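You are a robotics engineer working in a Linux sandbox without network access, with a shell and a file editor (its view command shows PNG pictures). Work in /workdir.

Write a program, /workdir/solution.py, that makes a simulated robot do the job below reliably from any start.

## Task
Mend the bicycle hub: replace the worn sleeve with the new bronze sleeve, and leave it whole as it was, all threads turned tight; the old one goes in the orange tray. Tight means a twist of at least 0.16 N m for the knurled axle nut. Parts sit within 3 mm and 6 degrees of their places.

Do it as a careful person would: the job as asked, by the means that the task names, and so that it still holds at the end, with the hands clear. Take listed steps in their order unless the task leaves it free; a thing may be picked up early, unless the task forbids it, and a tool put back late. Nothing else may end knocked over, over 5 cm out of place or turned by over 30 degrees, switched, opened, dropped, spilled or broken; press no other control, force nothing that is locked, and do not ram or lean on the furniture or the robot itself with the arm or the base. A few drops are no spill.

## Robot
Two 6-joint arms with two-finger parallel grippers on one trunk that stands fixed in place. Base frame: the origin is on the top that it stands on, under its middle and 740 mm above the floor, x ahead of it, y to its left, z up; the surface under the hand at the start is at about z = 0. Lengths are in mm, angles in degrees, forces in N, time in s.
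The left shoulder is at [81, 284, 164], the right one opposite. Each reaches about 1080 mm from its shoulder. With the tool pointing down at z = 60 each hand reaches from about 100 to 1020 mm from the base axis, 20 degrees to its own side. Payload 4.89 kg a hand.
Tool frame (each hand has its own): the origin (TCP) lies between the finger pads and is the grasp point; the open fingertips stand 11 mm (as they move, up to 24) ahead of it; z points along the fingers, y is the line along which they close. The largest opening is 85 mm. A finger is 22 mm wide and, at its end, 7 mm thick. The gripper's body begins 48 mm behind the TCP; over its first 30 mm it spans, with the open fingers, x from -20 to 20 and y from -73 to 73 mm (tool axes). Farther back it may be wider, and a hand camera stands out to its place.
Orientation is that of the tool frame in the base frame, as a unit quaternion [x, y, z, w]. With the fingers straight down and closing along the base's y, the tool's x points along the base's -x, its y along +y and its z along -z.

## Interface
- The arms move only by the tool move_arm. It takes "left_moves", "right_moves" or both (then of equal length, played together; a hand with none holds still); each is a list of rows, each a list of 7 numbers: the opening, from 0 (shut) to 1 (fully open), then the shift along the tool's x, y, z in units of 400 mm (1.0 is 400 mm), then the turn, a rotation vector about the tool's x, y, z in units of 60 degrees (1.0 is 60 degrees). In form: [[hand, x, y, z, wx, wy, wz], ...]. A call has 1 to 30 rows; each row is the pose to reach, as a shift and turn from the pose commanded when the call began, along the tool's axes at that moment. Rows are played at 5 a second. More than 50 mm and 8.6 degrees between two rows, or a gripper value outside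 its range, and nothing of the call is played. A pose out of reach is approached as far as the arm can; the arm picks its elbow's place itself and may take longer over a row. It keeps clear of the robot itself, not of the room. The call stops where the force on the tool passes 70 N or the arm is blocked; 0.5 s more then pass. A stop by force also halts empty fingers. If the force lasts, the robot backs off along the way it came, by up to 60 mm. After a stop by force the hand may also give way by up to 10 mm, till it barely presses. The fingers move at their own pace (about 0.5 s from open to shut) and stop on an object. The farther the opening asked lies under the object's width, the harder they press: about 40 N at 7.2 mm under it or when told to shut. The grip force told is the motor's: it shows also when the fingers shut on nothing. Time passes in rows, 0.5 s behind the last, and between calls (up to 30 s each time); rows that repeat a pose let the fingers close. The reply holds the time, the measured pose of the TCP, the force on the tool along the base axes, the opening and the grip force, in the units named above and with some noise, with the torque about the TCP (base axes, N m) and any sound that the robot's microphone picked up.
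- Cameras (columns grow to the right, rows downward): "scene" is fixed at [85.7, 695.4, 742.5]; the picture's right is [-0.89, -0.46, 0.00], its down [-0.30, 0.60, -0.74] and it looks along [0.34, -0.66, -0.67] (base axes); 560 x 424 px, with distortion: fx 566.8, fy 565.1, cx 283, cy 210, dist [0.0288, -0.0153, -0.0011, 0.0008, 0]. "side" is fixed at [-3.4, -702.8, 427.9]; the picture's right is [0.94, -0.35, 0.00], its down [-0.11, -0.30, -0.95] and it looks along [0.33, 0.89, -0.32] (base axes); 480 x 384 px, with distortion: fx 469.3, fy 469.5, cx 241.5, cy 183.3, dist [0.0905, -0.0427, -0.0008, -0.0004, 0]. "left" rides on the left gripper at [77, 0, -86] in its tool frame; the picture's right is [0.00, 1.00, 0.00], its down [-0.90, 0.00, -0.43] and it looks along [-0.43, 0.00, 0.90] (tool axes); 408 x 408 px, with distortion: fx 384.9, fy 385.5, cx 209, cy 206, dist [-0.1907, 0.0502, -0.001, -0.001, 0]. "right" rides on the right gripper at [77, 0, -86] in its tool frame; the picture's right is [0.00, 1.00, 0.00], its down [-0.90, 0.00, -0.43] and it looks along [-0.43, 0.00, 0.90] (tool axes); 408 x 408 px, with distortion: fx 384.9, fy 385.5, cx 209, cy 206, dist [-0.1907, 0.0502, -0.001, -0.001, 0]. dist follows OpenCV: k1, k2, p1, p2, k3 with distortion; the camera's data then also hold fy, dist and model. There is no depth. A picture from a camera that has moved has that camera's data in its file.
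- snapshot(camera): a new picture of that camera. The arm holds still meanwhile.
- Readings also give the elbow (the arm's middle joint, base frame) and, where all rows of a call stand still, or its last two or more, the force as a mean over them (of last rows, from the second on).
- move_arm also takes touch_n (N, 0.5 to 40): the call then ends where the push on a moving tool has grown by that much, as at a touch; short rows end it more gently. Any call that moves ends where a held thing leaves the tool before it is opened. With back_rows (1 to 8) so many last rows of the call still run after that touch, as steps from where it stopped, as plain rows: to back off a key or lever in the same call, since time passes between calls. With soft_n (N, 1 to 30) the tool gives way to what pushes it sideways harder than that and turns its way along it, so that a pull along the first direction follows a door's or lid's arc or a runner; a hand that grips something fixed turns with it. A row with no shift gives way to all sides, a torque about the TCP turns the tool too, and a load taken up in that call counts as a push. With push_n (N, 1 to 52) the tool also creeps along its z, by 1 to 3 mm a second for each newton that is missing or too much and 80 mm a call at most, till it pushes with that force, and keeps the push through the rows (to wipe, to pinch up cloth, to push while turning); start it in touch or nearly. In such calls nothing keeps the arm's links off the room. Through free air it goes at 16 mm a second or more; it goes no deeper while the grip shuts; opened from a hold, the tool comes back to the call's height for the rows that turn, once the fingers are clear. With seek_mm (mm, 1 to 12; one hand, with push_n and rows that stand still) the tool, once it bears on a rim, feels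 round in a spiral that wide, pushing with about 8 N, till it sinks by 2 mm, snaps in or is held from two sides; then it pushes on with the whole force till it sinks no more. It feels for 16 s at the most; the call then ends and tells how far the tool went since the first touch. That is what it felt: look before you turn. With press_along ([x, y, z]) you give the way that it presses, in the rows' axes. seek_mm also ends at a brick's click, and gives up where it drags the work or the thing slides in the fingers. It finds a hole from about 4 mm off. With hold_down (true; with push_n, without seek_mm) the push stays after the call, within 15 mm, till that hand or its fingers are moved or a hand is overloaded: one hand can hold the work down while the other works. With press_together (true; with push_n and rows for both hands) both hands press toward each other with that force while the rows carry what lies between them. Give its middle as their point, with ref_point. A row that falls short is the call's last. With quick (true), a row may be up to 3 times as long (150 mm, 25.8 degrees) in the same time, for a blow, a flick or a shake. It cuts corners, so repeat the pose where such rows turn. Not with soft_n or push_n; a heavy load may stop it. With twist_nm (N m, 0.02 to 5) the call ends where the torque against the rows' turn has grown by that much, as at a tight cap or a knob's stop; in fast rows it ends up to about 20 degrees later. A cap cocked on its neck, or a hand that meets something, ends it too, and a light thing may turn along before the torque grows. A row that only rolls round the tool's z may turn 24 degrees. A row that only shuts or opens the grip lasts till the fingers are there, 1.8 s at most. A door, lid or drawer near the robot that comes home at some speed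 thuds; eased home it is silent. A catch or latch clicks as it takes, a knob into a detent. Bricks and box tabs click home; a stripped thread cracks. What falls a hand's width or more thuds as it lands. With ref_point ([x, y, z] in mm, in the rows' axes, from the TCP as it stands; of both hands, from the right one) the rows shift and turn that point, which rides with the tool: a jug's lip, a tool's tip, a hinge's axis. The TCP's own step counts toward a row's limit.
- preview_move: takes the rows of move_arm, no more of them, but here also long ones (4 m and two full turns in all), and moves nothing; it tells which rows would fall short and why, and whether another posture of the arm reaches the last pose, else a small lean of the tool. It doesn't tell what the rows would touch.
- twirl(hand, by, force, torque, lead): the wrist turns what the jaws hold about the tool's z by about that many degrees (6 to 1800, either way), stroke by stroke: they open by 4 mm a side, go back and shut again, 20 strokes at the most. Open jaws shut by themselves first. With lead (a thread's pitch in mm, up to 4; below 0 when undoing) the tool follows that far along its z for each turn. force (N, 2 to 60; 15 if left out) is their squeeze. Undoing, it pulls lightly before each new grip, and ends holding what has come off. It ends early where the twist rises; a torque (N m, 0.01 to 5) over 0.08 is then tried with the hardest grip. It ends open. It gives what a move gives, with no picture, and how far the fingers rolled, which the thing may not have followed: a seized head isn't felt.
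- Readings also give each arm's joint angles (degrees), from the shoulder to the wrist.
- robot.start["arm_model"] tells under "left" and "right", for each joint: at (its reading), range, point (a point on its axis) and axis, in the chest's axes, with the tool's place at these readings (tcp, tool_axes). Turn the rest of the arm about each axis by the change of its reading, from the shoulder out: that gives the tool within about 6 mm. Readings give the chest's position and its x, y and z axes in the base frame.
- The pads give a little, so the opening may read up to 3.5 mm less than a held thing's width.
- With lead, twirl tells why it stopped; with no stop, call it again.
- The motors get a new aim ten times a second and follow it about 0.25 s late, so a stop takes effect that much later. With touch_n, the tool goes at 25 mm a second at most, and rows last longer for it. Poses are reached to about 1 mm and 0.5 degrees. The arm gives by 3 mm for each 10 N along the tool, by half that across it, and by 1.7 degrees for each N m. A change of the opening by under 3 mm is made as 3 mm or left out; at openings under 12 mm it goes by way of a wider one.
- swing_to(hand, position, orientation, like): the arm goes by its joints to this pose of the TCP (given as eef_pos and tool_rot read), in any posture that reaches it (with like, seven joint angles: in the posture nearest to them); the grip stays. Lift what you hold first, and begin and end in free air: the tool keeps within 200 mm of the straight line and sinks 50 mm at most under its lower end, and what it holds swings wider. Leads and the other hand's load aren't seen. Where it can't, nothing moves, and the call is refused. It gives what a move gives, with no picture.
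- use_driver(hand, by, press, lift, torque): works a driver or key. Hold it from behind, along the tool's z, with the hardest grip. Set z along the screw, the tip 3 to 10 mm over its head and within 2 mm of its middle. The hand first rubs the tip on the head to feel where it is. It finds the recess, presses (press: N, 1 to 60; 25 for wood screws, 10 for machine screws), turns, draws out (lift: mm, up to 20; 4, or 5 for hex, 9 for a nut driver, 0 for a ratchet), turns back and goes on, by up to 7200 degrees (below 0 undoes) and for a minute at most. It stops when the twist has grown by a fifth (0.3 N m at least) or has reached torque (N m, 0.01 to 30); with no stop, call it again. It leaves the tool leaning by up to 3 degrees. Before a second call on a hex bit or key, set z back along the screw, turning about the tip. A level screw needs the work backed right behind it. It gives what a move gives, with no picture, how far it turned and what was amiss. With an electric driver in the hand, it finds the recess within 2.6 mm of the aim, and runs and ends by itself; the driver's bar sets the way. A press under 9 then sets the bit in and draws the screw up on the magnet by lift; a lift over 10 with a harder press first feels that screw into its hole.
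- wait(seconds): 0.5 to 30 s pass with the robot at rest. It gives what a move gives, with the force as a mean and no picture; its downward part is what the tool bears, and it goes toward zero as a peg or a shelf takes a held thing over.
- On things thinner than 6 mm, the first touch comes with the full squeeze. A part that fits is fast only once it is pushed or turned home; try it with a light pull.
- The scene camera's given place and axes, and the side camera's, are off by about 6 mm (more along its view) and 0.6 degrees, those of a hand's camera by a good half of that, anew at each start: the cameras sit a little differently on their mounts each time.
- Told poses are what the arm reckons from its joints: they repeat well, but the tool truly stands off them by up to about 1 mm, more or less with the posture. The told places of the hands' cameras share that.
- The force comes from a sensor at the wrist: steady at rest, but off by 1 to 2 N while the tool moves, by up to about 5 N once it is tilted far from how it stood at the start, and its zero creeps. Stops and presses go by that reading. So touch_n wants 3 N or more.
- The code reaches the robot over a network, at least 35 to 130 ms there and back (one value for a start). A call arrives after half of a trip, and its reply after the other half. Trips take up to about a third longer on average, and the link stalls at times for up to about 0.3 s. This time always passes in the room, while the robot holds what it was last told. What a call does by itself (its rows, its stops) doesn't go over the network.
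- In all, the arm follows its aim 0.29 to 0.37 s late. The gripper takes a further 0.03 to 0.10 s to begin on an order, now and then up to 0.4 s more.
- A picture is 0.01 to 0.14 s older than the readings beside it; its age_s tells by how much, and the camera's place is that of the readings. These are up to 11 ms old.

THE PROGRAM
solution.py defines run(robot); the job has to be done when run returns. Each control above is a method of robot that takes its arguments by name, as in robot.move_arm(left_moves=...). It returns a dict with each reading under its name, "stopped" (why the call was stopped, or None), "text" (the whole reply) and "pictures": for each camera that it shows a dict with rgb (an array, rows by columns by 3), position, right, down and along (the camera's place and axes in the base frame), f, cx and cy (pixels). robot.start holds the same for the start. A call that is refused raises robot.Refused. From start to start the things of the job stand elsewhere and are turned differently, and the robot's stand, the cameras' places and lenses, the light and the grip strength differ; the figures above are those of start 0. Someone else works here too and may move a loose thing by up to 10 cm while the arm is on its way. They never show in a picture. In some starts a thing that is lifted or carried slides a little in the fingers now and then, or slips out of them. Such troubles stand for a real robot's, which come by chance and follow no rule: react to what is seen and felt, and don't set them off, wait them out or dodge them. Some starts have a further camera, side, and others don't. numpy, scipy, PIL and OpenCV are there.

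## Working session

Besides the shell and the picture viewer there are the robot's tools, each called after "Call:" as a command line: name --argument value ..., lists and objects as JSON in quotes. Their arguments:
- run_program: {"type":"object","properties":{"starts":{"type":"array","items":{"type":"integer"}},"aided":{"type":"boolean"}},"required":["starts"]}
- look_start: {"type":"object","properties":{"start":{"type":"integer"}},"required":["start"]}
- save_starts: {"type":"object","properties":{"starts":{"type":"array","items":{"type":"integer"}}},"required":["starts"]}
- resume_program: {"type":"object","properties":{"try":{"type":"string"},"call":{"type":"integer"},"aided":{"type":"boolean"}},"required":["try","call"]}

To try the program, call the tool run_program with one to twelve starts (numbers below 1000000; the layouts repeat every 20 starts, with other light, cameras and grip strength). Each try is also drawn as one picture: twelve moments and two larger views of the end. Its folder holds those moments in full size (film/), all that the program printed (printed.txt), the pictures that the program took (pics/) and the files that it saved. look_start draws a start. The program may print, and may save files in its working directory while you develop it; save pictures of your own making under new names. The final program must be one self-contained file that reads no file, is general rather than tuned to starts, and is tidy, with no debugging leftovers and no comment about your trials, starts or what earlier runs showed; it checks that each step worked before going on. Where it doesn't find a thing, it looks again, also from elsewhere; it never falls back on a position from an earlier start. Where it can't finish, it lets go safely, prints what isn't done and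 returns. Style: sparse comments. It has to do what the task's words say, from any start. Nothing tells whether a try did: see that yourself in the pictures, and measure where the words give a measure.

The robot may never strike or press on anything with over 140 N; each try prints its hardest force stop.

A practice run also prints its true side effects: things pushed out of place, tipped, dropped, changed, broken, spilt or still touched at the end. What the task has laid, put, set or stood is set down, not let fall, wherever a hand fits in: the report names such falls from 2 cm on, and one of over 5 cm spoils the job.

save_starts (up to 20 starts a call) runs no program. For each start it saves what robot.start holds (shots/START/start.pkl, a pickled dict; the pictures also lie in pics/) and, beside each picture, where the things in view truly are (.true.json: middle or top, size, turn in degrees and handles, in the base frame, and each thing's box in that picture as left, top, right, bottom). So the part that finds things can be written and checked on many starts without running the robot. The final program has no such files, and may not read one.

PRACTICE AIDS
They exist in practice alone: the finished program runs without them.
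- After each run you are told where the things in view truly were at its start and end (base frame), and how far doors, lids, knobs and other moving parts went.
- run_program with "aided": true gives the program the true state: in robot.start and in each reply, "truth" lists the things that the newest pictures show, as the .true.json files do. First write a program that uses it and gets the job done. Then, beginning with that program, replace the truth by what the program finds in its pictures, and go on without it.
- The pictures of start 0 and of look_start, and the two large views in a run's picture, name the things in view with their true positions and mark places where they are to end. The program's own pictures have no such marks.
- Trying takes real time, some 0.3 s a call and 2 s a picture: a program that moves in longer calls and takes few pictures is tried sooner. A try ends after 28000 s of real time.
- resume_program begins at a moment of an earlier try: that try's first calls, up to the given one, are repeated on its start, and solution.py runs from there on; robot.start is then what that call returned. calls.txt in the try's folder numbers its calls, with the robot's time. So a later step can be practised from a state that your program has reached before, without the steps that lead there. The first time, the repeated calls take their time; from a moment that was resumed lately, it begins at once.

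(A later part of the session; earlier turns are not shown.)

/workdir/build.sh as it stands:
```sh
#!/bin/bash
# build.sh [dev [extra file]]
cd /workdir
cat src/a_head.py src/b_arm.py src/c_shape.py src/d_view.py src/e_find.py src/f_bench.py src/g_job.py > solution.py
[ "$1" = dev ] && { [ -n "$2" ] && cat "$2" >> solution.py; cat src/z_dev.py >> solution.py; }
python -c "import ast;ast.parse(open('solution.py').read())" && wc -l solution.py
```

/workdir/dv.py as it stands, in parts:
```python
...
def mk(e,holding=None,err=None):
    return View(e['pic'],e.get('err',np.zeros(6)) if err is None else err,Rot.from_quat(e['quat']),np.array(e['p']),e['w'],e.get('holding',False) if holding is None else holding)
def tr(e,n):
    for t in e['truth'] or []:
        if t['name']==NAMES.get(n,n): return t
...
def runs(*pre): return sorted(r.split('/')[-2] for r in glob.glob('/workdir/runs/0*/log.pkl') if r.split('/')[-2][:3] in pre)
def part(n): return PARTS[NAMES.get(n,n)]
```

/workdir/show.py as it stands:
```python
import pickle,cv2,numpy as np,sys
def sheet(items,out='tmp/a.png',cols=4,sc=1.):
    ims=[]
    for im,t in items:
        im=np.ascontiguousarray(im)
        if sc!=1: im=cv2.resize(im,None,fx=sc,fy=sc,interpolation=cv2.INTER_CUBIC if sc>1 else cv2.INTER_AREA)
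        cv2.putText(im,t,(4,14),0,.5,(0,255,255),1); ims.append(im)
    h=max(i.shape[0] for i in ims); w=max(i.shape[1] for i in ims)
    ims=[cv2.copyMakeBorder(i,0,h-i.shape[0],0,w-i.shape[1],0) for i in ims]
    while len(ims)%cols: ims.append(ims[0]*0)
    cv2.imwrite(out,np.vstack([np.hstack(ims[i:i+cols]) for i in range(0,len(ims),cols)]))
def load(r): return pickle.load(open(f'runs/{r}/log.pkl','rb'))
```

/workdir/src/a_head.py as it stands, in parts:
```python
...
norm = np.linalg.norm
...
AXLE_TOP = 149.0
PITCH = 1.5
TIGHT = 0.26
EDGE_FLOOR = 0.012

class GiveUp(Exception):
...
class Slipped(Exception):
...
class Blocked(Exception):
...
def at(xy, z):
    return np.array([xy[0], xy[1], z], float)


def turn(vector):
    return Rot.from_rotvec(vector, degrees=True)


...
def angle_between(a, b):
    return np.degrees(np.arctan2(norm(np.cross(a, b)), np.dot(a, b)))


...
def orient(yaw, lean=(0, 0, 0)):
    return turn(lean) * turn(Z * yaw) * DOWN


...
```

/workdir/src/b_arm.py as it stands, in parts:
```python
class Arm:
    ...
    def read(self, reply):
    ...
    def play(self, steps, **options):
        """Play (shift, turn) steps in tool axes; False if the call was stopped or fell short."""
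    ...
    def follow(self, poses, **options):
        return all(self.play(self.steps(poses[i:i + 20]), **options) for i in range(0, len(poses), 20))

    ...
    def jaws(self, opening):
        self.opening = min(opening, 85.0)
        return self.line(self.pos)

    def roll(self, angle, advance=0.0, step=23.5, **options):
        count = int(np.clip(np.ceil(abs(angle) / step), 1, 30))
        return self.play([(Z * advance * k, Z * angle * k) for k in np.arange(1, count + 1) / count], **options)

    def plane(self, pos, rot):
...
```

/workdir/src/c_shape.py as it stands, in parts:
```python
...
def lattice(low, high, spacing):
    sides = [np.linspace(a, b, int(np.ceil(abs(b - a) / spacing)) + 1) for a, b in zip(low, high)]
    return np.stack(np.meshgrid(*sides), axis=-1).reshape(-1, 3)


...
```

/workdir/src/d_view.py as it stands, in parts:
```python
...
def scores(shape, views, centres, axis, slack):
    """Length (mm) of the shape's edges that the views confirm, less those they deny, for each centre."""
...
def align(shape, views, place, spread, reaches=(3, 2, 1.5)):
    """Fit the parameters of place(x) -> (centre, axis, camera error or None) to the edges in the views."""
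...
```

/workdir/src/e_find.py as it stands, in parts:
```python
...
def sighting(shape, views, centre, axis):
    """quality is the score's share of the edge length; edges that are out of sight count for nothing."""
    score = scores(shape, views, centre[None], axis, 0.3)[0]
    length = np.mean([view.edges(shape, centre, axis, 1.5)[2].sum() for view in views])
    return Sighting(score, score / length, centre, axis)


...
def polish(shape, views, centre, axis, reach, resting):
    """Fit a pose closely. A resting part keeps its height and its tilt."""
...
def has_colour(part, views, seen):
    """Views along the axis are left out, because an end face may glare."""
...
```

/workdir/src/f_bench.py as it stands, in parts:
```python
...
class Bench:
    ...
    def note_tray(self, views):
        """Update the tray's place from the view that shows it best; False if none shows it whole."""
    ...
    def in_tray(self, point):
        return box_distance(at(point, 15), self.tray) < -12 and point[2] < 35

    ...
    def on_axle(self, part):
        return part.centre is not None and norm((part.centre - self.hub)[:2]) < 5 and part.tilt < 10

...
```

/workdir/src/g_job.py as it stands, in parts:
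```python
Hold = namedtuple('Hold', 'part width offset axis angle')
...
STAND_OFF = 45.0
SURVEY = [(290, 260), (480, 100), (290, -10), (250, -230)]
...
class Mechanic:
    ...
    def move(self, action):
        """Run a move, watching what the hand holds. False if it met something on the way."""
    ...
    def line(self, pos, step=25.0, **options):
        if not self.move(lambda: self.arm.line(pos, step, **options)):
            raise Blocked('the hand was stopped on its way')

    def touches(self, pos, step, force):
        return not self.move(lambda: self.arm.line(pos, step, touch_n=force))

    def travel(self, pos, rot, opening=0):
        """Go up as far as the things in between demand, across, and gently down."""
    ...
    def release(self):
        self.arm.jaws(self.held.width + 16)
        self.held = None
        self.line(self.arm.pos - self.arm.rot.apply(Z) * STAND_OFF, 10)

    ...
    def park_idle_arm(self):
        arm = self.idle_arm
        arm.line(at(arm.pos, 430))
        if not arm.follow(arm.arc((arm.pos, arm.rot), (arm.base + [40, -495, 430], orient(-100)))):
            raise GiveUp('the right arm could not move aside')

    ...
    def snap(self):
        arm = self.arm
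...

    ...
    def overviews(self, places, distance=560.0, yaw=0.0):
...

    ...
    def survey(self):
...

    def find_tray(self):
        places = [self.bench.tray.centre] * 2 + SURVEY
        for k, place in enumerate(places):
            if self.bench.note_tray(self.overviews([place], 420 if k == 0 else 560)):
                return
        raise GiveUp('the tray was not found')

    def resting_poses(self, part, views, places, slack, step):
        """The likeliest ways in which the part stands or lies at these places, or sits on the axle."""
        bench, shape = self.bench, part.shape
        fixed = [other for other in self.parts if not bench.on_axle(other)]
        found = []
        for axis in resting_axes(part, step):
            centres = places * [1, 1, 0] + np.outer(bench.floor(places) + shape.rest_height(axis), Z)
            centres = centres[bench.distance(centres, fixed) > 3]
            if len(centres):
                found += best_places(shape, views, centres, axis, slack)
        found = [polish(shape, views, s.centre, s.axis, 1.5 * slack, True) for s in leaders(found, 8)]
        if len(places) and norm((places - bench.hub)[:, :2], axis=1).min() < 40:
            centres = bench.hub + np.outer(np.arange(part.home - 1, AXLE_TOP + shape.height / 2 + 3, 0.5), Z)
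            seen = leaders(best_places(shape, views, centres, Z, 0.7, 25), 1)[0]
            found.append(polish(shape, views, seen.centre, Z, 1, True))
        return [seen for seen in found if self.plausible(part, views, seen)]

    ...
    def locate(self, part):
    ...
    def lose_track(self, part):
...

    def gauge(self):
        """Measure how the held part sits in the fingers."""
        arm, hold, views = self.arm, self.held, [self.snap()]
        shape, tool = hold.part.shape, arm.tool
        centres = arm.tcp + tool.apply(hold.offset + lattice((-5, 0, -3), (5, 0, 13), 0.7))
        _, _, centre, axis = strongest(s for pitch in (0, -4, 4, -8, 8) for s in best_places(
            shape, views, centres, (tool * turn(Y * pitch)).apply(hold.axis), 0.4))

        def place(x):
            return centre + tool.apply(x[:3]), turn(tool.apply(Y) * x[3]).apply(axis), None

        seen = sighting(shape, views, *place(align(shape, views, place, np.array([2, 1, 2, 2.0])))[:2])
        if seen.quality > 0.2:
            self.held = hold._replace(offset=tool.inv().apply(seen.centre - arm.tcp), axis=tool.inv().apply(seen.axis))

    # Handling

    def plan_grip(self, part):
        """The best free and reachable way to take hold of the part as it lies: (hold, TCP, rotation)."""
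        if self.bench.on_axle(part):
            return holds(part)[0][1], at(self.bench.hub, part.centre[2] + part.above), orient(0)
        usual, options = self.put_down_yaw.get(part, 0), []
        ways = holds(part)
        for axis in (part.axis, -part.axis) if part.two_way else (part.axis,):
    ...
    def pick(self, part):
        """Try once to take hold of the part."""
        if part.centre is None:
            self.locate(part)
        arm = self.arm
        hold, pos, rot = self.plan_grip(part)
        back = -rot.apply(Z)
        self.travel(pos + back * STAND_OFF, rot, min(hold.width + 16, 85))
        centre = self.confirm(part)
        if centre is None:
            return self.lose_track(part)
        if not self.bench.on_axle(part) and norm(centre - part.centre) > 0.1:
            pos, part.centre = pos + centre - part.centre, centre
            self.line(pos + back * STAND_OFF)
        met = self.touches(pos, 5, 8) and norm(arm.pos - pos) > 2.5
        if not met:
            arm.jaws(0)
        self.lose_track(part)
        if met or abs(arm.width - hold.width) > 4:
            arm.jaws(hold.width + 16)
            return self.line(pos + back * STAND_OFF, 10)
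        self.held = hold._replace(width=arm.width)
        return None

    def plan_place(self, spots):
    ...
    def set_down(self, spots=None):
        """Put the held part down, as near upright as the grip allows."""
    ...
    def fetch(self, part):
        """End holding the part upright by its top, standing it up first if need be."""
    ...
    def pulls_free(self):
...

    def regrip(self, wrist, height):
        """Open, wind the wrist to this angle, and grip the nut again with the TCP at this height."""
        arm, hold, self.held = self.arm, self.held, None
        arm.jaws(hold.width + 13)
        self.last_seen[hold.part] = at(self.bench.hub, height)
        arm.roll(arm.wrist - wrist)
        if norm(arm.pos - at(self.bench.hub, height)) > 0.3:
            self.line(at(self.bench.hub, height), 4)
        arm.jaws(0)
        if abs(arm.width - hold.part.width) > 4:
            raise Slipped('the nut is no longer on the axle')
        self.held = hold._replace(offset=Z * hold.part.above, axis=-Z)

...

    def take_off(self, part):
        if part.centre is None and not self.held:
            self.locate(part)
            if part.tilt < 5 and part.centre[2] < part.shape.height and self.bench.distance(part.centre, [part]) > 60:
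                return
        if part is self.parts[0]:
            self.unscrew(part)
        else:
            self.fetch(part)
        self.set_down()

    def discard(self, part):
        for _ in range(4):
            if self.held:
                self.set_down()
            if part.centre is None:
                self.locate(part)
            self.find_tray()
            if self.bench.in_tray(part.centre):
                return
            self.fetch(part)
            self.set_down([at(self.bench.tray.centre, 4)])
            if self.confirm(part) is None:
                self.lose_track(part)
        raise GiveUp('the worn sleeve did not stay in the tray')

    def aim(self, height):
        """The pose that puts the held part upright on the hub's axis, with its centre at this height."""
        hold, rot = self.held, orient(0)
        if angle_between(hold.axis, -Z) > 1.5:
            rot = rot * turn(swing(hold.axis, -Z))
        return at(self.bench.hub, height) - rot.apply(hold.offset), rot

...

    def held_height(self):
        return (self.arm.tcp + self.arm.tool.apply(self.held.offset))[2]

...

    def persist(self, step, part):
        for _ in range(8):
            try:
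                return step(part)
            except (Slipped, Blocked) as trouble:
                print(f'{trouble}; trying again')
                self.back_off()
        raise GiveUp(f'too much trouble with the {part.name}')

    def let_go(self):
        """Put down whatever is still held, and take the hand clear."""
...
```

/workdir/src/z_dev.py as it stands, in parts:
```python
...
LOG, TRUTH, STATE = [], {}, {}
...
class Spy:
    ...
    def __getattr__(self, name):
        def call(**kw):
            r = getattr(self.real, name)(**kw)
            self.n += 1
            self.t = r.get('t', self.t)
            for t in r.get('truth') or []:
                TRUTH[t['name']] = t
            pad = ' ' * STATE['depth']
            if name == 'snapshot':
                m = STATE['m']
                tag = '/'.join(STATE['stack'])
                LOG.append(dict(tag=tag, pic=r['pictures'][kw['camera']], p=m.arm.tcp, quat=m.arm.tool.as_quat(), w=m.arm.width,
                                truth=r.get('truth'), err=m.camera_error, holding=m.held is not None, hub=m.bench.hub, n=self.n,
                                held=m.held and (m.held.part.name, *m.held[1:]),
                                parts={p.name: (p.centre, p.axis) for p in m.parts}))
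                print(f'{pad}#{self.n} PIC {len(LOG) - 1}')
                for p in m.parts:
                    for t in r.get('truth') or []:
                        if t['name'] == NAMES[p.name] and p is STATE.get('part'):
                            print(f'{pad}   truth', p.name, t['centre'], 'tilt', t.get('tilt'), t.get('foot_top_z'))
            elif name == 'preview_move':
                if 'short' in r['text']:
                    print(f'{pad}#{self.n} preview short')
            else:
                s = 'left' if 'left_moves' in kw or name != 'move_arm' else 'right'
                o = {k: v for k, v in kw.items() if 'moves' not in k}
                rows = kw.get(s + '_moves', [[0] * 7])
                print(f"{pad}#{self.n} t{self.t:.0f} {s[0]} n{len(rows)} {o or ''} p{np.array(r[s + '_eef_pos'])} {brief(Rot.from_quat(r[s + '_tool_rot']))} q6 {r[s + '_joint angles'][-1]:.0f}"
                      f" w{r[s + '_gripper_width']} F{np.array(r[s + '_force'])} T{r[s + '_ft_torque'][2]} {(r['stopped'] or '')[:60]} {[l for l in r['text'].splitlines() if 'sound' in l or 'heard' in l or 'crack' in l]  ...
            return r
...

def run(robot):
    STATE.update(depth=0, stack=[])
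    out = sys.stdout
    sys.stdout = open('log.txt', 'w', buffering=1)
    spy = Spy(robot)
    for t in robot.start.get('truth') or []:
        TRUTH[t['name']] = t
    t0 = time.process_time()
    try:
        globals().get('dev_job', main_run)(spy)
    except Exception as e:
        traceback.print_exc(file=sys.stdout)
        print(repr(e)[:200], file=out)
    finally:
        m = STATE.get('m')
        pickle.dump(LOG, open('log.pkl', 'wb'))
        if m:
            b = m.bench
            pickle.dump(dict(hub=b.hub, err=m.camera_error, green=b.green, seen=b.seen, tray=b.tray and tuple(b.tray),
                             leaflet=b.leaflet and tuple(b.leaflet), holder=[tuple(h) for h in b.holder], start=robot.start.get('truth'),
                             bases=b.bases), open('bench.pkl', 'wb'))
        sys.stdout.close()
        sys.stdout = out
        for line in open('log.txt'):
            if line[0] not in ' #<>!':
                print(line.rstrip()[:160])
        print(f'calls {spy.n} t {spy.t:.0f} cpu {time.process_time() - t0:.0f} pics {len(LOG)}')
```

```bash
cd /workdir && python - <<'EOF'
s=open('src/a_head.py').read()
s=s.replace("TIGHT = 0.26\n","TIGHT = 0.24\nFULLY_TIGHT = 0.36\n")
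open('src/a_head.py','w').write(s)

s=open('src/b_arm.py').read()
s=s.replace('''    def roll(self, angle, advance=0.0, step=23.5, **options):
        count = int(np.clip(np.ceil(abs(angle) / step), 1, 30))
        return self.play([(Z * advance * k, Z * angle * k) for k in np.arange(1, count + 1) / count], **options)
''','''    def roll(self, angle, lead=0.0, **options):
        """Turn about the tool's own axis, advancing by lead for each turn."""
        angles = np.linspace(0, angle, int(abs(angle) / 23.5) + 2)[1:]
        return self.play([(Z * lead * a / 360, Z * a) for a in angles], **options)

    def revolve(self, centre, angle, lead, **options):
        """Turn clockwise about the upright line through centre, sinking by lead for each turn."""
        angles = np.linspace(0, angle, int(abs(angle) / 8.5) + 2)[1:]
        return self.follow([(centre + turn(-Z * a).apply(self.pos - centre) - Z * lead * a / 360, turn(-Z * a) * self.rot)
                            for a in angles], **options)
''')
open('src/b_arm.py','w').write(s)

s=open('src/g_job.py').read()
a=s.index("    def gauge(self):"); b=s.index("    # Handling")
s=s[:a]+'''    def gauge(self):
        """Measure where the part that is held by its top sits in the fingers."""
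        arm, hold, views = self.arm, self.held, [self.snap()]
        shape, tool, axis = hold.part.shape, arm.tool, -arm.tool.apply(Z)
        centres = arm.tcp + tool.apply(Z * hold.part.above + lattice((-6, 0, -5), (6, 0, 13), 0.5))
        centre = centres[scores(shape, views, centres, axis, 0.4).argmax()]
        centre = centre + align(shape, views, lambda x: (centre + x, axis, None), np.ones(3))
        if sighting(shape, views, centre, axis).quality > 0.25:
            self.held = hold._replace(offset=tool.inv().apply(centre - arm.tcp))

'''+s[b:]
a=s.index("    def regrip(self"); b=s.index("    def take_off(")
s=s[:a]+'''    def regrip(self, wrist):
        """Open, wind the wrist to this angle, and grip the nut squarely again."""
        arm, hold, nut = self.arm, self.held, self.held.part
        self.last_seen[nut] = centre = at(self.bench.hub, self.held_centre()[2])
        self.held = None
        arm.jaws(hold.width + 13)
        arm.roll(arm.wrist - wrist)
        if norm(centre + Z * nut.above - arm.pos) > 0.4:
            self.line(centre + Z * nut.above, 4)
        arm.jaws(0)
        if abs(arm.width - nut.width) > 4:
            raise Slipped('the nut is no longer on the axle')
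        self.held = hold._replace(offset=Z * (arm.tcp - centre)[2])

    def unscrew(self, nut):
        arm = self.arm
        self.fetch(nut)
        for _ in range(14):
            if norm(self.held_centre() - at(self.bench.hub, nut.home)) > 6 and self.pulls_free():
                self.line(arm.pos + Z * 12, 4)
                self.move(lambda: arm.roll(arm.wrist))
                return
            self.regrip(-165)
            self.move(lambda: arm.roll(arm.wrist - 165, PITCH))
        raise GiveUp('the nut does not come off')

'''+s[b:]
a=s.index("    def aim(self"); b=s.index("    def persist(")
s=s[:a]+'''    def held_centre(self):
        return self.arm.tcp + self.arm.tool.apply(self.held.offset)

    def aim(self, foot, rot=None):
        """The TCP that puts the held part on the hub's axis with its foot at this height."""
        centre = at(self.bench.hub, foot + self.held.part.shape.height / 2)
        return centre - (rot or self.arm.rot).apply(self.held.offset)

    def bring_over_axle(self, part):
        self.fetch(part)
        self.travel(self.aim(AXLE_TOP + 17, orient(0)), orient(0))
        self.gauge()
        self.line(self.aim(AXLE_TOP + 6), 5)

    def is_seated(self, part):
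        """Judge from just above the hub whether the part sits in its place."""
        views, home = [self.snap()], at(self.bench.hub, part.home)
        seen = polish(part.shape, views, home, Z, 1, True)
        part.centre, part.axis = home, Z
        return seen.quality > 0.3 and norm(seen.centre - home) < 3 and has_colour(part, views, seen)

    def slide_on(self, part):
        arm = self.arm
        if part.centre is None and not self.held:
            self.locate(part)
            if self.bench.on_axle(part) and abs(part.centre[2] - part.home) < 2.5:
                return
        self.bring_over_axle(part)
        for attempt in range(6):
            self.touches(arm.pos + Z * (part.home - 4 - self.held_centre()[2]), 3, 6)
            if self.held_centre()[2] > part.home + 2:
                self.gauge()
            if self.held_centre()[2] < part.home + 2.5:
                break
            self.move(lambda: arm.line(arm.pos, hold=2, push_n=8, seek_mm=3 + attempt // 2) or True)
        else:
            self.line(self.aim(AXLE_TOP + 15), 5)
            self.set_down()
            raise Blocked(f'the {part.name} does not go onto the axle')
        self.release()
        if not self.is_seated(part):
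            self.lose_track(part)
            raise Slipped(f'the {part.name} does not sit in its place')

    def start_thread(self, nut):
        arm = self.arm
        self.bring_over_axle(nut)
        for press in (1.2, 1.8, 2.4):
            self.line(self.aim(AXLE_TOP + 5), 4)
            self.move(lambda: arm.roll(arm.wrist - 168))
            self.gauge()
            self.line(self.aim(AXLE_TOP + 5), 4)
            self.touches(self.aim(AXLE_TOP - 6), 1.5, 4)
            self.line(arm.pos - Z * press)
            arm.revolve(self.bench.hub, 335, PITCH, twist_nm=0.15)
            if not self.pulls_free():
                return
        self.line(self.aim(AXLE_TOP + 15), 4)
        self.set_down()
        raise Blocked('the nut does not catch the thread')

    def screw_on(self, nut):
        arm = self.arm
        self.fetch(nut)
        if norm((arm.pos - self.bench.hub)[:2]) > 5 or self.pulls_free():
            self.start_thread(nut)
        for _ in range(12):
            self.regrip(165)
            if not arm.roll(330, PITCH, twist_nm=0.12) and self.tighten():
                break
        else:
            raise GiveUp('the nut does not come tight')
        if self.held_centre()[2] > nut.home + 3:
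            self.unscrew(nut)
            raise Blocked('the nut jammed above its place')
        self.release()
        if not self.is_seated(nut):
            self.lose_track(nut)
            raise Slipped('the nut does not sit in its place')

    def tighten(self):
        """Turn the nut on in small steps, feeling its twist; False if it still runs freely."""
        arm, twists = self.arm, []
        self.regrip(60)
        self.line(arm.pos, hold=2)
        slack = arm.twist
        for step in range(25):
            arm.roll(4)
            twists.append(arm.twist - slack)
            if twists[-1] > FULLY_TIGHT or (step > 8 and max(twists) < 0.1):
                break
        return max(twists) > TIGHT

'''+s[b:]
s=s.replace("    def held_height","    def held_height")
open('src/g_job.py','w').write(s)
EOF
grep -n "held_height\|arm.roll" src/g_job.py; ./build.sh
cat > tmp/g2.py <<'EOF'
exec(open('dv.py').read())
import collections
D=collections.defaultdict(list)
class A: pass
for r in runs('013'):
    B=pickle.load(open(f'runs/{r}/bench.pkl','rb')); hub=[t for t in B['start'] if t['name']=='hub shell'][0]['centre']
    print(r,'hub err',(B['hub']-hub)[:2])
    for e in load(r):
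        if not e['tag'].endswith('gauge'): continue
        n=e['held'][0]; t=tr(e,n); p=part(n)
        if not t or angle_between(Rot.from_quat(e['quat']).apply(Z),-Z)>1.5: continue
        m=Mechanic.__new__(Mechanic); m.arm=A(); m.arm.tool=Rot.from_quat(e['quat']); m.arm.tcp=e['p']; m.snap=lambda:mk(e)
        m.held=Hold(p,e['w'],Z*p.above,-Z,0); m.gauge()
        true=m.arm.tool.inv().apply(np.array(t['centre'])-at(hub,0)+B['hub']-e['p'])
        D[n].append(np.r_[m.held.offset-true,Z*p.above-true])
for n,a in D.items():
    a=np.array(a); print(n,len(a),'gauge err mean',a.mean(0)[:3],'sd',a.std(0)[:3],'| prior err mean',a.mean(0)[3:],'sd',a.std(0)[3:])
EOF
OMP_NUM_THREADS=1 python tmp/g2.py
```

```text
499:        arm.roll(arm.wrist - wrist)
513:                self.move(lambda: arm.roll(arm.wrist))
516:            self.move(lambda: arm.roll(arm.wrist - 165, PITCH))
594:            self.move(lambda: arm.roll(arm.wrist - 168))
613:            if not arm.roll(330, PITCH, twist_nm=0.12) and self.tighten():
632:            arm.roll(4)
1379 solution.py
013_start0 hub err [-0.  -0.5]
013_start10 hub err [ 0.4 -0.1]
013_start4 hub err [ 0.9 -0.5]
013_start5 hub err [ 0.4 -0.3]
013_start6 hub err [-0.6 -0.3]
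013_start7 hub err [ 0.3 -0.3]
013_start8 hub err [0.  0.6]
013_start9 hub err [1.1 0.1]
bronze sleeve 8 gauge err mean [ 1.3 -0.1 -0.7] sd [0.3 0.3 0.3] | prior err mean [0.6 0.  0.1] sd [0.4 0.5 0.4]
hub shell 9 gauge err mean [ 1.   0.1 -1. ] sd [0.3 0.3 0.5] | prior err mean [ 0.3  0.1 -0.7] sd [0.5 0.4 1.3]
bearing 8 gauge err mean [ 0.3  0.1 -0.7] sd [0.5 0.4 0.5] | prior err mean [-0.4  0.1  0.1] sd [0.9 0.3 0.4]
sprocket 16 gauge err mean [ 1.4  0.1 -1.7] sd [0.7 0.3 1.1] | prior err mean [-0.1  0.1  0.1] sd [0.7 0.5 1.1]
axle nut 13 gauge err mean [-0.4 -0.1 -0.1] sd [0.5 0.4 0.7] | prior err mean [-0.7 -0.  -0.1] sd [0.8 0.4 0.8]
```

```bash
cd /workdir && python - <<'EOF'
s=open('src/g_job.py').read()
a=s.index("    def gauge(self):"); b=s.index("    # Handling")
s=s[:a]+'''    def gauge(self, just_gripped=False):
        """Follow how far the part that is held by its top has slid in the fingers since it was gripped."""
        arm, hold, views = self.arm, self.held, [self.snap()]
        shape, tool, axis = hold.part.shape, arm.tool, -arm.tool.apply(Z)
        slides = lattice((-2, 0, -2), (2, 0, 2), 0.5) if just_gripped else lattice((-6, 0, -6), (6, 0, 13), 0.5)
        centres = arm.tcp + tool.apply(Z * hold.part.above + slides)
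        centre = centres[scores(shape, views, centres, axis, 0.4).argmax()]
        centre = centre + align(shape, views, lambda x: (centre + x, axis, None), np.ones(3))
        offset = tool.inv().apply(centre - arm.tcp)
        clear = sighting(shape, views, centre, axis).quality > 0.25
        if just_gripped:
            self.gauge_bias = (offset - hold.offset) * clear
        elif clear:
            self.held = hold._replace(offset=offset - self.gauge_bias)

'''+s[b:]
s=s.replace("""        self.held = None
        self.last_seen = {}""","""        self.held = None
        self.gauge_bias = np.zeros(3)
        self.last_seen = {}""")
s=s.replace("""        self.held = hold._replace(width=arm.width)
        return None
""","""        self.held = hold._replace(width=arm.width, offset=hold.offset + arm.tool.inv().apply(pos - arm.tcp) * [1, 0, 1])
        if hold.angle == 0:
            self.gauge(just_gripped=True)
""").replace("""            return self.lose_track(part)
""","""            self.lose_track(part)
            return
""").replace("""            return self.line(pos + back * STAND_OFF, 10)
""","""            self.line(pos + back * STAND_OFF, 10)
            return
""")
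a=s.index("    def find_tray(self):"); b=s.index("    def resting_poses")
s=s[:a]+'''    def find_tray(self):
        """Find where the tray stands now, and give the view that showed it."""
        for k, place in enumerate([self.bench.tray.centre] * 2 + SURVEY):
            views = list(self.overviews([place], 560 if k else 420))
            if self.bench.note_tray(views):
                return views
        raise GiveUp('the tray was not found')

'''+s[b:]
a=s.index("    def discard(self"); b=s.index("    def held_centre")
s=s[:a]+'''    def discard(self, part):
        for _ in range(6):
            if self.held:
                self.set_down()
            if part.centre is None:
                self.locate(part)
            views = self.find_tray()
            if not self.bench.in_tray(part.centre):
                self.fetch(part)
                self.set_down([at(self.bench.tray.centre, 4)])
            elif polish(part.shape, views, part.centre, part.axis, 8, True).quality > 0.25:
                return
            else:
                self.lose_track(part)
        raise GiveUp('the worn sleeve did not stay in the tray')

'''+s[b:]
a=s.index("def run(robot):")
s=s[:a]+'''def run(robot):
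    mechanic = Mechanic(robot)
    nut, sprocket, bearing, shell, worn, new = mechanic.parts
    discard = ('put the worn sleeve in the tray', mechanic.discard, worn)
    steps = [(f'take off the {part.name}', mechanic.take_off, part) for part in (nut, sprocket, bearing, shell)]
    steps += [discard] + [(f'fit the {part.name}', mechanic.slide_on, part) for part in (new, shell, bearing, sprocket)]
    steps += [('screw the axle nut on tight', mechanic.screw_on, nut), discard]
    try:
        mechanic.park_idle_arm()
        mechanic.survey()
        while steps:
            mechanic.persist(*steps[0][1:])
            steps.pop(0)
        print('The hub is mended and the worn sleeve is in the tray.')
    except (GiveUp, Slipped, Blocked, robot.Refused) as reason:
        print(f'Stopped: {reason}. Not done: ' + '; '.join(step[0] for step in steps) + '.')
    mechanic.let_go()
'''
open('src/g_job.py','w').write(s)

s=open('src/z_dev.py').read()
s=s.replace("""            r = getattr(self.real, name)(**kw)
""","""            if name == 'move_arm' and 'meddle' in globals():
                meddle(kw)
            r = getattr(self.real, name)(**kw)
""").replace("""    STATE.update(depth=0, stack=[])
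""","""    STATE.update(depth=0, stack=[], rng=np.random.default_rng(int(robot.start['pictures']['left']['rgb'].sum())))
""")
open('src/z_dev.py','w').write(s)
EOF
cat > tmp/x_drop.py <<'EOF'


DROPPED = []
def meddle(kw):
    m, rng = STATE.get('m'), STATE['rng']
    if not m or not m.held or len(kw) > 1 or 'left_moves' not in kw or len(DROPPED) >= 4:
        return
    rows = kw['left_moves']
    key = (m.held.part.name, STATE['stack'][0])
    if len(rows) < 4 or key in DROPPED or norm(rows[-1][1:4]) * 400 < 40 or rng.random() > 0.2:
        return
    DROPPED.append(key)
    k = rng.integers(0, len(rows) - 3)
    for row in rows[k:]:
        row[0] = 1.0
    print('DROP', key, k, len(rows))
EOF
./build.sh dev tmp/x_drop.py
```

```text
1550 solution.py
```

Call:
run_program --starts '[11,12,13,14,15,16,17,18,19,1,2,3]' --aided true

```text
start 11: the program ran to its end; ended at 783 s after 866 calls; force stops 0; side effects: none; picture: runs/015_start11/film.png
truly, at the start (base frame, mm): bronze sleeve middle [195.0, 47.0, 18.0], turned 2.0 degrees; hub shell middle [250.0, 147.0, 76.0], turned -90.0 degrees; sprocket middle [250.0, 147.0, 129.0], turned -90.0 degrees; knurled axle nut middle [250.0, 147.0, 147.0], turned -90.0 degrees; orange tray top [250.0, -153.0, 4.0], turned -90.0 degrees; hub leaflet middle [575.0, 234.0, 133.0], turned -84.0 degrees
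truly, at the end (base frame, mm): ball ring middle [250.0, 147.0, 47.0], turned -90.0 degrees; bronze sleeve middle [251.0, 146.0, 72.0], turned -1.0 degrees; hub shell middle [142.0, 142.0, 34.0], turned -153.0 degrees; sealed bearing middle [334.0, 283.0, 6.0], turned -90.0 degrees; sprocket middle [381.0, 26.0, 10.0], turned -90.0 degrees; knurled axle nut middle [381.0, 202.0, 8.0], turned -90.0 degrees; worn sleeve middle [253.0, -154.0, 22.0], turned -90.0 degrees; orange tray top [250.0, -153.0, 4.0], turned -90.0 degrees; puncture kit middle [170.0, -880.0, 8.0], turned -6.0 degrees
DROP ('hub shell', 'take_off') 0 5
the hub shell slipped out of the fingers; trying again
DROP ('bronze sleeve', 'slide_on') 5 9
the bronze sleeve slipped out of the fingers; trying again
the hand was stopped on its way; trying again
the hand was stopped on its way; trying again
the hand was stopped on its way; trying again
the hand was stopped on its way; trying again
the hand was stopped on its way; trying again
the hand was stopped on its way; trying again
the hand was stopped on its way; trying again
the hand was stopped on its way; trying again
Stopped: too much trouble with the hub shell. Not done: fit the hub shell; fit the bearing; fit the sprocket; screw the axle nut on tight; put the worn sleeve i
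calls 866 t 783 cpu 348 pics 54

start 12: the program ran to its end; ended at 1194 s after 652 calls; force stops 0; side effects: none; picture: runs/015_start12/film.png
truly, at the start (base frame, mm): bronze sleeve middle [196.0, 223.0, 18.0], turned 111.0 degrees; hub shell middle [200.0, 97.0, 76.0], turned -90.0 degrees; sprocket middle [200.0, 97.0, 129.0], turned -90.0 degrees; knurled axle nut middle [200.0, 97.0, 147.0], turned -90.0 degrees; orange tray top [235.0, -62.0, 4.0], turned 8.0 degrees; hub leaflet middle [499.0, 110.0, 133.0], turned -107.0 degrees
truly, at the end (base frame, mm): 
DROP ('sprocket', 'take_off') 1 9
the sprocket slipped out of the fingers; trying again
DROP ('hub shell', 'take_off') 1 7
the hub shell slipped out of the fingers; trying again
DROP ('worn sleeve', 'discard') 3 8
the worn sleeve slipped out of the fingers; trying again
the hand was stopped on its way; trying again
The hub is mended and the worn sleeve is in the tray.
calls 652 t 1194 cpu 234 pics 111

start 13: the program ran to its end; ended at 772 s after 1395 calls; force stops 0; side effects: none; picture: runs/015_start13/film.png
truly, at the start (base frame, mm): bronze sleeve middle [266.0, 89.0, 18.0], turned 124.0 degrees; hub shell middle [150.0, 47.0, 76.0], turned -90.0 degrees; sprocket middle [150.0, 47.0, 129.0], turned -90.0 degrees; knurled axle nut middle [150.0, 47.0, 147.0], turned -90.0 degrees; orange tray top [90.0, -154.0, 4.0], turned -104.0 degrees; hub leaflet middle [511.0, -18.0, 133.0], turned -102.0 degrees
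truly, at the end (base frame, mm): ball ring middle [150.0, 47.0, 47.0], turned -90.0 degrees; bronze sleeve middle [266.0, 89.0, 18.0], turned 124.0 degrees; hub shell middle [378.0, -277.0, 28.0], turned 1.0 degrees; sealed bearing middle [250.0, 184.0, 6.0], turned -135.0 degrees; sprocket middle [265.0, -120.0, 10.0], turned -90.0 degrees; knurled axle nut middle [281.0, -8.0, 8.0], turned -119.0 degrees; worn sleeve middle [150.0, 47.0, 72.0], turned -90.0 degrees; orange tray top [90.0, -154.0, 4.0], turned -104.0 degrees; orange tray middle [90.0, -154.0, 15.0], turned -104.0 degrees; puncture kit middle [70.0, -980.0, 8.0], turned -6.0 degrees; valve box middle [200.0, -980.0, 8.0], turned 5.0 degrees
DROP ('hub shell', 'take_off') 3 9
the hub shell slipped out of the fingers; trying again
the hand was stopped on its way; trying again
the hand was stopped on its way; trying again
the hand was stopped on its way; trying again
the hand was stopped on its way; trying again
the hand was stopped on its way; trying again
the hand was stopped on its way; trying again
the hand was stopped on its way; trying again
Stopped: too much trouble with the hub shell. Not done: take off the hub shell; put the worn sleeve in the tray; fit the bronze sleeve; fit the hub shell; fit t
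calls 1395 t 772 cpu 193 pics 44

start 14: the program ran to its end; ended at 270 s after 195 calls; force stops 0; side effects: none; picture: runs/015_start14/film.png
truly, at the start (base frame, mm): bronze sleeve middle [371.0, -41.0, 18.0], turned 108.0 degrees; hub shell middle [250.0, 97.0, 76.0], turned -90.0 degrees; sprocket middle [250.0, 97.0, 129.0], turned -90.0 degrees; knurled axle nut middle [250.0, 97.0, 147.0], turned -90.0 degrees; hub leaflet middle [591.0, 60.0, 133.0], turned -94.0 degrees
truly, at the end (base frame, mm): bronze sleeve middle [371.0, -41.0, 18.0], turned 108.0 degrees; hub shell middle [250.0, 97.0, 76.0], turned -90.0 degrees; sealed bearing middle [250.0, 97.0, 113.0], turned -90.0 degrees; sprocket middle [289.0, 191.0, 10.0], turned 71.0 degrees; knurled axle nut middle [379.0, 153.0, 8.0], turned -74.0 degrees; orange tray top [154.0, -54.0, 4.0], turned -173.0 degrees; orange tray middle [154.0, -54.0, 15.0], turned -173.0 degrees; puncture kit middle [170.0, -930.0, 8.0], turned -6.0 degrees
DROP ('sprocket', 'take_off') 3 7
the sprocket slipped out of the fingers; trying again
Stopped: the sprocket lies where the hand cannot take it. Not done: take off the sprocket; take off the bearing; take off the hub shell; put the worn sleeve in 
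calls 195 t 270 cpu 38 pics 25

start 15: the program ran to its end; ended at 233 s after 128 calls; force stops 0; side effects: none; picture: runs/015_start15/film.png
truly, at the start (base frame, mm): bronze sleeve middle [165.0, 170.0, 18.0], turned -33.0 degrees; hub shell middle [250.0, 147.0, 76.0], turned -90.0 degrees; sprocket middle [250.0, 147.0, 129.0], turned -90.0 degrees; knurled axle nut middle [250.0, 147.0, 147.0], turned -90.0 degrees; orange tray top [250.0, -153.0, 4.0], turned -90.0 degrees; hub leaflet middle [535.0, 175.0, 133.0], turned -101.0 degrees
truly, at the end (base frame, mm): bronze sleeve middle [165.0, 170.0, 18.0], turned -33.0 degrees; hub shell middle [250.0, 147.0, 76.0], turned -90.0 degrees; sealed bearing middle [337.0, -144.0, 16.0], turned -147.0 degrees; sprocket middle [350.0, 299.0, 10.0], turned -90.0 degrees; knurled axle nut middle [256.0, -5.0, 8.0], turned -75.0 degrees; worn sleeve middle [250.0, 147.0, 72.0], turned -90.0 degrees; orange tray top [249.0, -153.0, 4.0], turned -90.0 degrees; hub leaflet middle [535.0, 175.0, 133.0], turned -101.0 degrees; puncture kit middle [170.0, -880.0, 8.0], turned -6.0 degrees
DROP ('bearing', 'take_off') 1 5
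the bearing slipped out of the fingers; trying again
Stopped: the bearing lies where the hand cannot take it. Not done: take off the bearing; take off the hub shell; put the worn sleeve in the tray; fit the bronze
calls 128 t 233 cpu 21 pics 18

start 16: the program ran to its end; ended at 633 s after 358 calls; force stops 0; side effects: none; picture: runs/015_start16/film.png
truly, at the start (base frame, mm): bronze sleeve middle [169.0, 20.0, 18.0], turned -96.0 degrees; hub shell middle [250.0, 147.0, 76.0], turned -90.0 degrees; sprocket middle [250.0, 147.0, 129.0], turned -90.0 degrees; knurled axle nut middle [250.0, 147.0, 147.0], turned -90.0 degrees; orange tray top [250.0, -153.0, 4.0], turned -90.0 degrees; hub leaflet middle [521.0, 266.0, 133.0], turned -86.0 degrees
truly, at the end (base frame, mm): bronze sleeve middle [251.0, 147.0, 72.0], turned -82.0 degrees; hub shell middle [250.0, 147.0, 76.0], turned -90.0 degrees; sprocket middle [250.0, 148.0, 129.0], turned -90.0 degrees; knurled axle nut middle [250.0, 147.0, 147.0], turned 66.0 degrees; worn sleeve middle [251.0, -153.0, 22.0], turned -90.0 degrees; orange tray top [250.0, -153.0, 4.0], turned -90.0 degrees; orange tray middle [250.0, -153.0, 15.0], turned -90.0 degrees; puncture kit middle [170.0, -880.0, 8.0], turned -6.0 degrees
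DROP ('bearing', 'take_off') 2 6
the bearing slipped out of the fingers; trying again
DROP ('worn sleeve', 'discard') 1 6
the worn sleeve slipped out of the fingers; trying again
The hub is mended and the worn sleeve is in the tray.
calls 358 t 633 cpu 48 pics 59

start 17: the program ran to its end; ended at 1265 s after 698 calls; force stops 0; side effects: none; picture: runs/015_start17/film.png
truly, at the start (base frame, mm): bronze sleeve middle [228.0, -24.0, 18.0], turned -84.0 degrees; hub shell middle [250.0, 147.0, 76.0], turned -90.0 degrees; sealed bearing middle [250.0, 147.0, 113.0], turned -90.0 degrees; sprocket middle [250.0, 147.0, 129.0], turned -90.0 degrees; knurled axle nut middle [250.0, 147.0, 147.0], turned -90.0 degrees; orange tray top [250.0, -153.0, 4.0], turned -90.0 degrees; hub leaflet middle [597.0, 177.0, 133.0], turned -80.0 degrees
truly, at the end (base frame, mm): 
DROP ('bronze sleeve', 'slide_on') 0 9
the bronze sleeve slipped out of the fingers; trying again
DROP ('hub shell', 'slide_on') 2 9
the hub shell slipped out of the fingers; trying again
the hand was stopped on its way; trying again
the hand was stopped on its way; trying again
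DROP ('axle nut', 'screw_on') 4 9
the axle nut slipped out of the fingers; trying again
Stopped: the axle nut could not be picked up. Not done: screw the axle nut on tight; put the worn sleeve in the tray.
calls 698 t 1265 cpu 177 pics 107

start 18: the program ran to its end; ended at 716 s after 389 calls; force stops 0; side effects: none; picture: runs/015_start18/film.png
truly, at the start (base frame, mm): bronze sleeve middle [361.0, 116.0, 18.0], turned -169.0 degrees; hub shell middle [250.0, 147.0, 76.0], turned -90.0 degrees; sealed bearing middle [250.0, 147.0, 113.0], turned -90.0 degrees; sprocket middle [250.0, 147.0, 129.0], turned -90.0 degrees; knurled axle nut middle [250.0, 147.0, 147.0], turned -90.0 degrees; orange tray top [250.0, -153.0, 4.0], turned -90.0 degrees; hub leaflet middle [583.0, 89.0, 133.0], turned -81.0 degrees
truly, at the end (base frame, mm): bronze sleeve middle [249.0, 147.0, 72.0], turned -40.0 degrees; hub shell middle [249.0, 146.0, 76.0], turned -90.0 degrees; sealed bearing middle [250.0, 146.0, 113.0], turned -90.0 degrees; sprocket middle [249.0, 147.0, 129.0], turned -90.0 degrees; knurled axle nut middle [250.0, 147.0, 147.0], turned -83.0 degrees; worn sleeve middle [249.0, -154.0, 22.0], turned -90.0 degrees; orange tray top [250.0, -153.0, 4.0], turned -90.0 degrees; orange tray middle [250.0, -153.0, 15.0], turned -90.0 degrees; puncture kit middle [170.0, -880.0, 8.0], turned -6.0 degrees
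DROP ('bronze sleeve', 'slide_on') 0 5
the bronze sleeve slipped out of the fingers; trying again
DROP ('bearing', 'slide_on') 2 9
the bearing slipped out of the fingers; trying again
The hub is mended and the worn sleeve is in the tray.
calls 389 t 716 cpu 62 pics 64

start 19: the program ran to its end; ended at 860 s after 482 calls; force stops 0; side effects: none; picture: runs/015_start19/film.png
truly, at the start (base frame, mm): bronze sleeve middle [96.0, 21.0, 18.0], turned -170.0 degrees; hub shell middle [250.0, 147.0, 76.0], turned -90.0 degrees; sealed bearing middle [250.0, 147.0, 113.0], turned -90.0 degrees; sprocket middle [250.0, 147.0, 129.0], turned -90.0 degrees; knurled axle nut middle [250.0, 147.0, 147.0], turned -90.0 degrees; orange tray top [250.0, -153.0, 4.0], turned -90.0 degrees; hub leaflet middle [492.0, 209.0, 133.0], turned -72.0 degrees
truly, at the end (base frame, mm): bronze sleeve middle [250.0, 148.0, 72.0], turned -119.0 degrees; hub shell middle [250.0, 147.0, 76.0], turned 109.0 degrees; sealed bearing middle [249.0, 147.0, 113.0], turned -90.0 degrees; sprocket middle [251.0, 147.0, 129.0], turned -90.0 degrees; knurled axle nut middle [250.0, 147.0, 147.0], turned 60.0 degrees; worn sleeve middle [252.0, -153.0, 22.0], turned -90.0 degrees; orange tray top [250.0, -153.0, 4.0], turned -90.0 degrees; orange tray middle [250.0, -153.0, 15.0], turned -90.0 degrees; puncture kit middle [170.0, -880.0, 8.0], turned -6.0 degrees
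DROP ('hub shell', 'take_off') 4 12
the hub shell slipped out of the fingers; trying again
the worn sleeve slipped out of the fingers; trying again
DROP ('bronze sleeve', 'slide_on') 0 9
the bronze sleeve slipped out of the fingers; trying again
the bronze sleeve slipped out of the fingers; trying again
The hub is mended and the worn sleeve is in the tray.
calls 482 t 860 cpu 106 pics 82

start 1: the program ran to its end; ended at 665 s after 359 calls; force stops 0; side effects: none; picture: runs/015_start1/film.png
truly, at the start (base frame, mm): bronze sleeve middle [350.0, 138.0, 18.0], turned -20.0 degrees; hub shell middle [250.0, 147.0, 76.0], turned -90.0 degrees; sprocket middle [250.0, 147.0, 129.0], turned -90.0 degrees; knurled axle nut middle [250.0, 147.0, 147.0], turned -90.0 degrees; orange tray top [250.0, -153.0, 4.0], turned -90.0 degrees; hub leaflet middle [557.0, 232.0, 133.0], turned -81.0 degrees
truly, at the end (base frame, mm): bronze sleeve middle [251.0, 147.0, 72.0], turned 148.0 degrees; hub shell middle [250.0, 147.0, 76.0], turned -143.0 degrees; sprocket middle [250.0, 146.0, 129.0], turned -90.0 degrees; knurled axle nut middle [250.0, 147.0, 147.0], turned 64.0 degrees; worn sleeve middle [251.0, -153.0, 22.0], turned -90.0 degrees; orange tray top [250.0, -153.0, 4.0], turned -90.0 degrees; orange tray middle [250.0, -153.0, 15.0], turned -90.0 degrees; puncture kit middle [170.0, -880.0, 8.0], turned -6.0 degrees
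DROP ('hub shell', 'take_off') 0 5
the hub shell slipped out of the fingers; trying again
DROP ('bronze sleeve', 'slide_on') 4 9
the bronze sleeve slipped out of the fingers; trying again
The hub is mended and the worn sleeve is in the tray.
calls 359 t 665 cpu 139 pics 59

start 2: the program ran to its end; ended at 1006 s after 441 calls; force stops 0; side effects: none; picture: runs/015_start2/film.png
truly, at the start (base frame, mm): bronze sleeve middle [392.0, -74.0, 18.0], turned 154.0 degrees; hub shell middle [300.0, 47.0, 76.0], turned -90.0 degrees; sprocket middle [300.0, 47.0, 129.0], turned -90.0 degrees; knurled axle nut middle [300.0, 47.0, 147.0], turned -90.0 degrees; orange tray top [298.0, -199.0, 4.0], turned 17.0 degrees; hub leaflet middle [652.0, -5.0, 133.0], turned -98.0 degrees; orange tray middle [298.0, -199.0, 15.0], turned 17.0 degrees
truly, at the end (base frame, mm): ball ring middle [300.0, 47.0, 47.0], turned -90.0 degrees; bronze sleeve middle [300.0, 47.0, 72.0], turned -60.0 degrees; hub shell middle [164.0, 115.0, 34.0], turned -3.0 degrees; sealed bearing middle [447.0, 8.0, 6.0], turned -75.0 degrees; sprocket middle [305.0, 215.0, 10.0], turned -90.0 degrees; knurled axle nut middle [430.0, 103.0, 8.0], turned -77.0 degrees; worn sleeve middle [299.0, -199.0, 22.0], turned -135.0 degrees; orange tray top [298.0, -199.0, 4.0], turned 17.0 degrees; puncture kit middle [220.0, -980.0, 8.0], turned -6.0 degrees
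DROP ('bronze sleeve', 'slide_on') 1 6
the bronze sleeve slipped out of the fingers; trying again
DROP ('hub shell', 'slide_on') 4 9
the hub shell slipped out of the fingers; trying again
Stopped: the hub shell could not be picked up. Not done: fit the hub shell; fit the bearing; fit the sprocket; screw the axle nut on tight; put the worn sleeve 
calls 441 t 1005 cpu 235 pics 80

start 3: the program ran to its end; ended at 228 s after 130 calls; force stops 0; side effects: none; picture: runs/015_start3/film.png
truly, at the start (base frame, mm): bronze sleeve middle [462.0, -5.0, 18.0], turned -7.0 degrees; hub shell middle [300.0, 97.0, 76.0], turned -90.0 degrees; sprocket middle [300.0, 97.0, 129.0], turned -90.0 degrees; knurled axle nut middle [300.0, 97.0, 147.0], turned -90.0 degrees; orange tray top [300.0, -203.0, 4.0], turned -90.0 degrees; hub leaflet middle [684.0, 77.0, 133.0], turned -95.0 degrees; orange tray middle [300.0, -203.0, 15.0], turned -90.0 degrees
truly, at the end (base frame, mm): bronze sleeve middle [462.0, -5.0, 18.0], turned -7.0 degrees; hub shell middle [300.0, 97.0, 76.0], turned -90.0 degrees; sealed bearing middle [300.0, 97.0, 113.0], turned -90.0 degrees; sprocket middle [300.0, 97.0, 129.0], turned -90.0 degrees; knurled axle nut middle [274.0, 99.0, 138.0], turned -93.0 degrees; orange tray top [300.0, -203.0, 4.0], turned -90.0 degrees; hub leaflet middle [684.0, 77.0, 133.0], turned -95.0 degrees; puncture kit middle [220.0, -930.0, 8.0], turned -6.0 degrees
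DROP ('axle nut', 'take_off') 1 6
the axle nut slipped out of the fingers; trying again
Stopped: the axle nut lies where the hand cannot take it. Not done: take off the axle nut; take off the sprocket; take off the bearing; take off the hub shell; 
calls 130 t 228 cpu 31 pics 21
```

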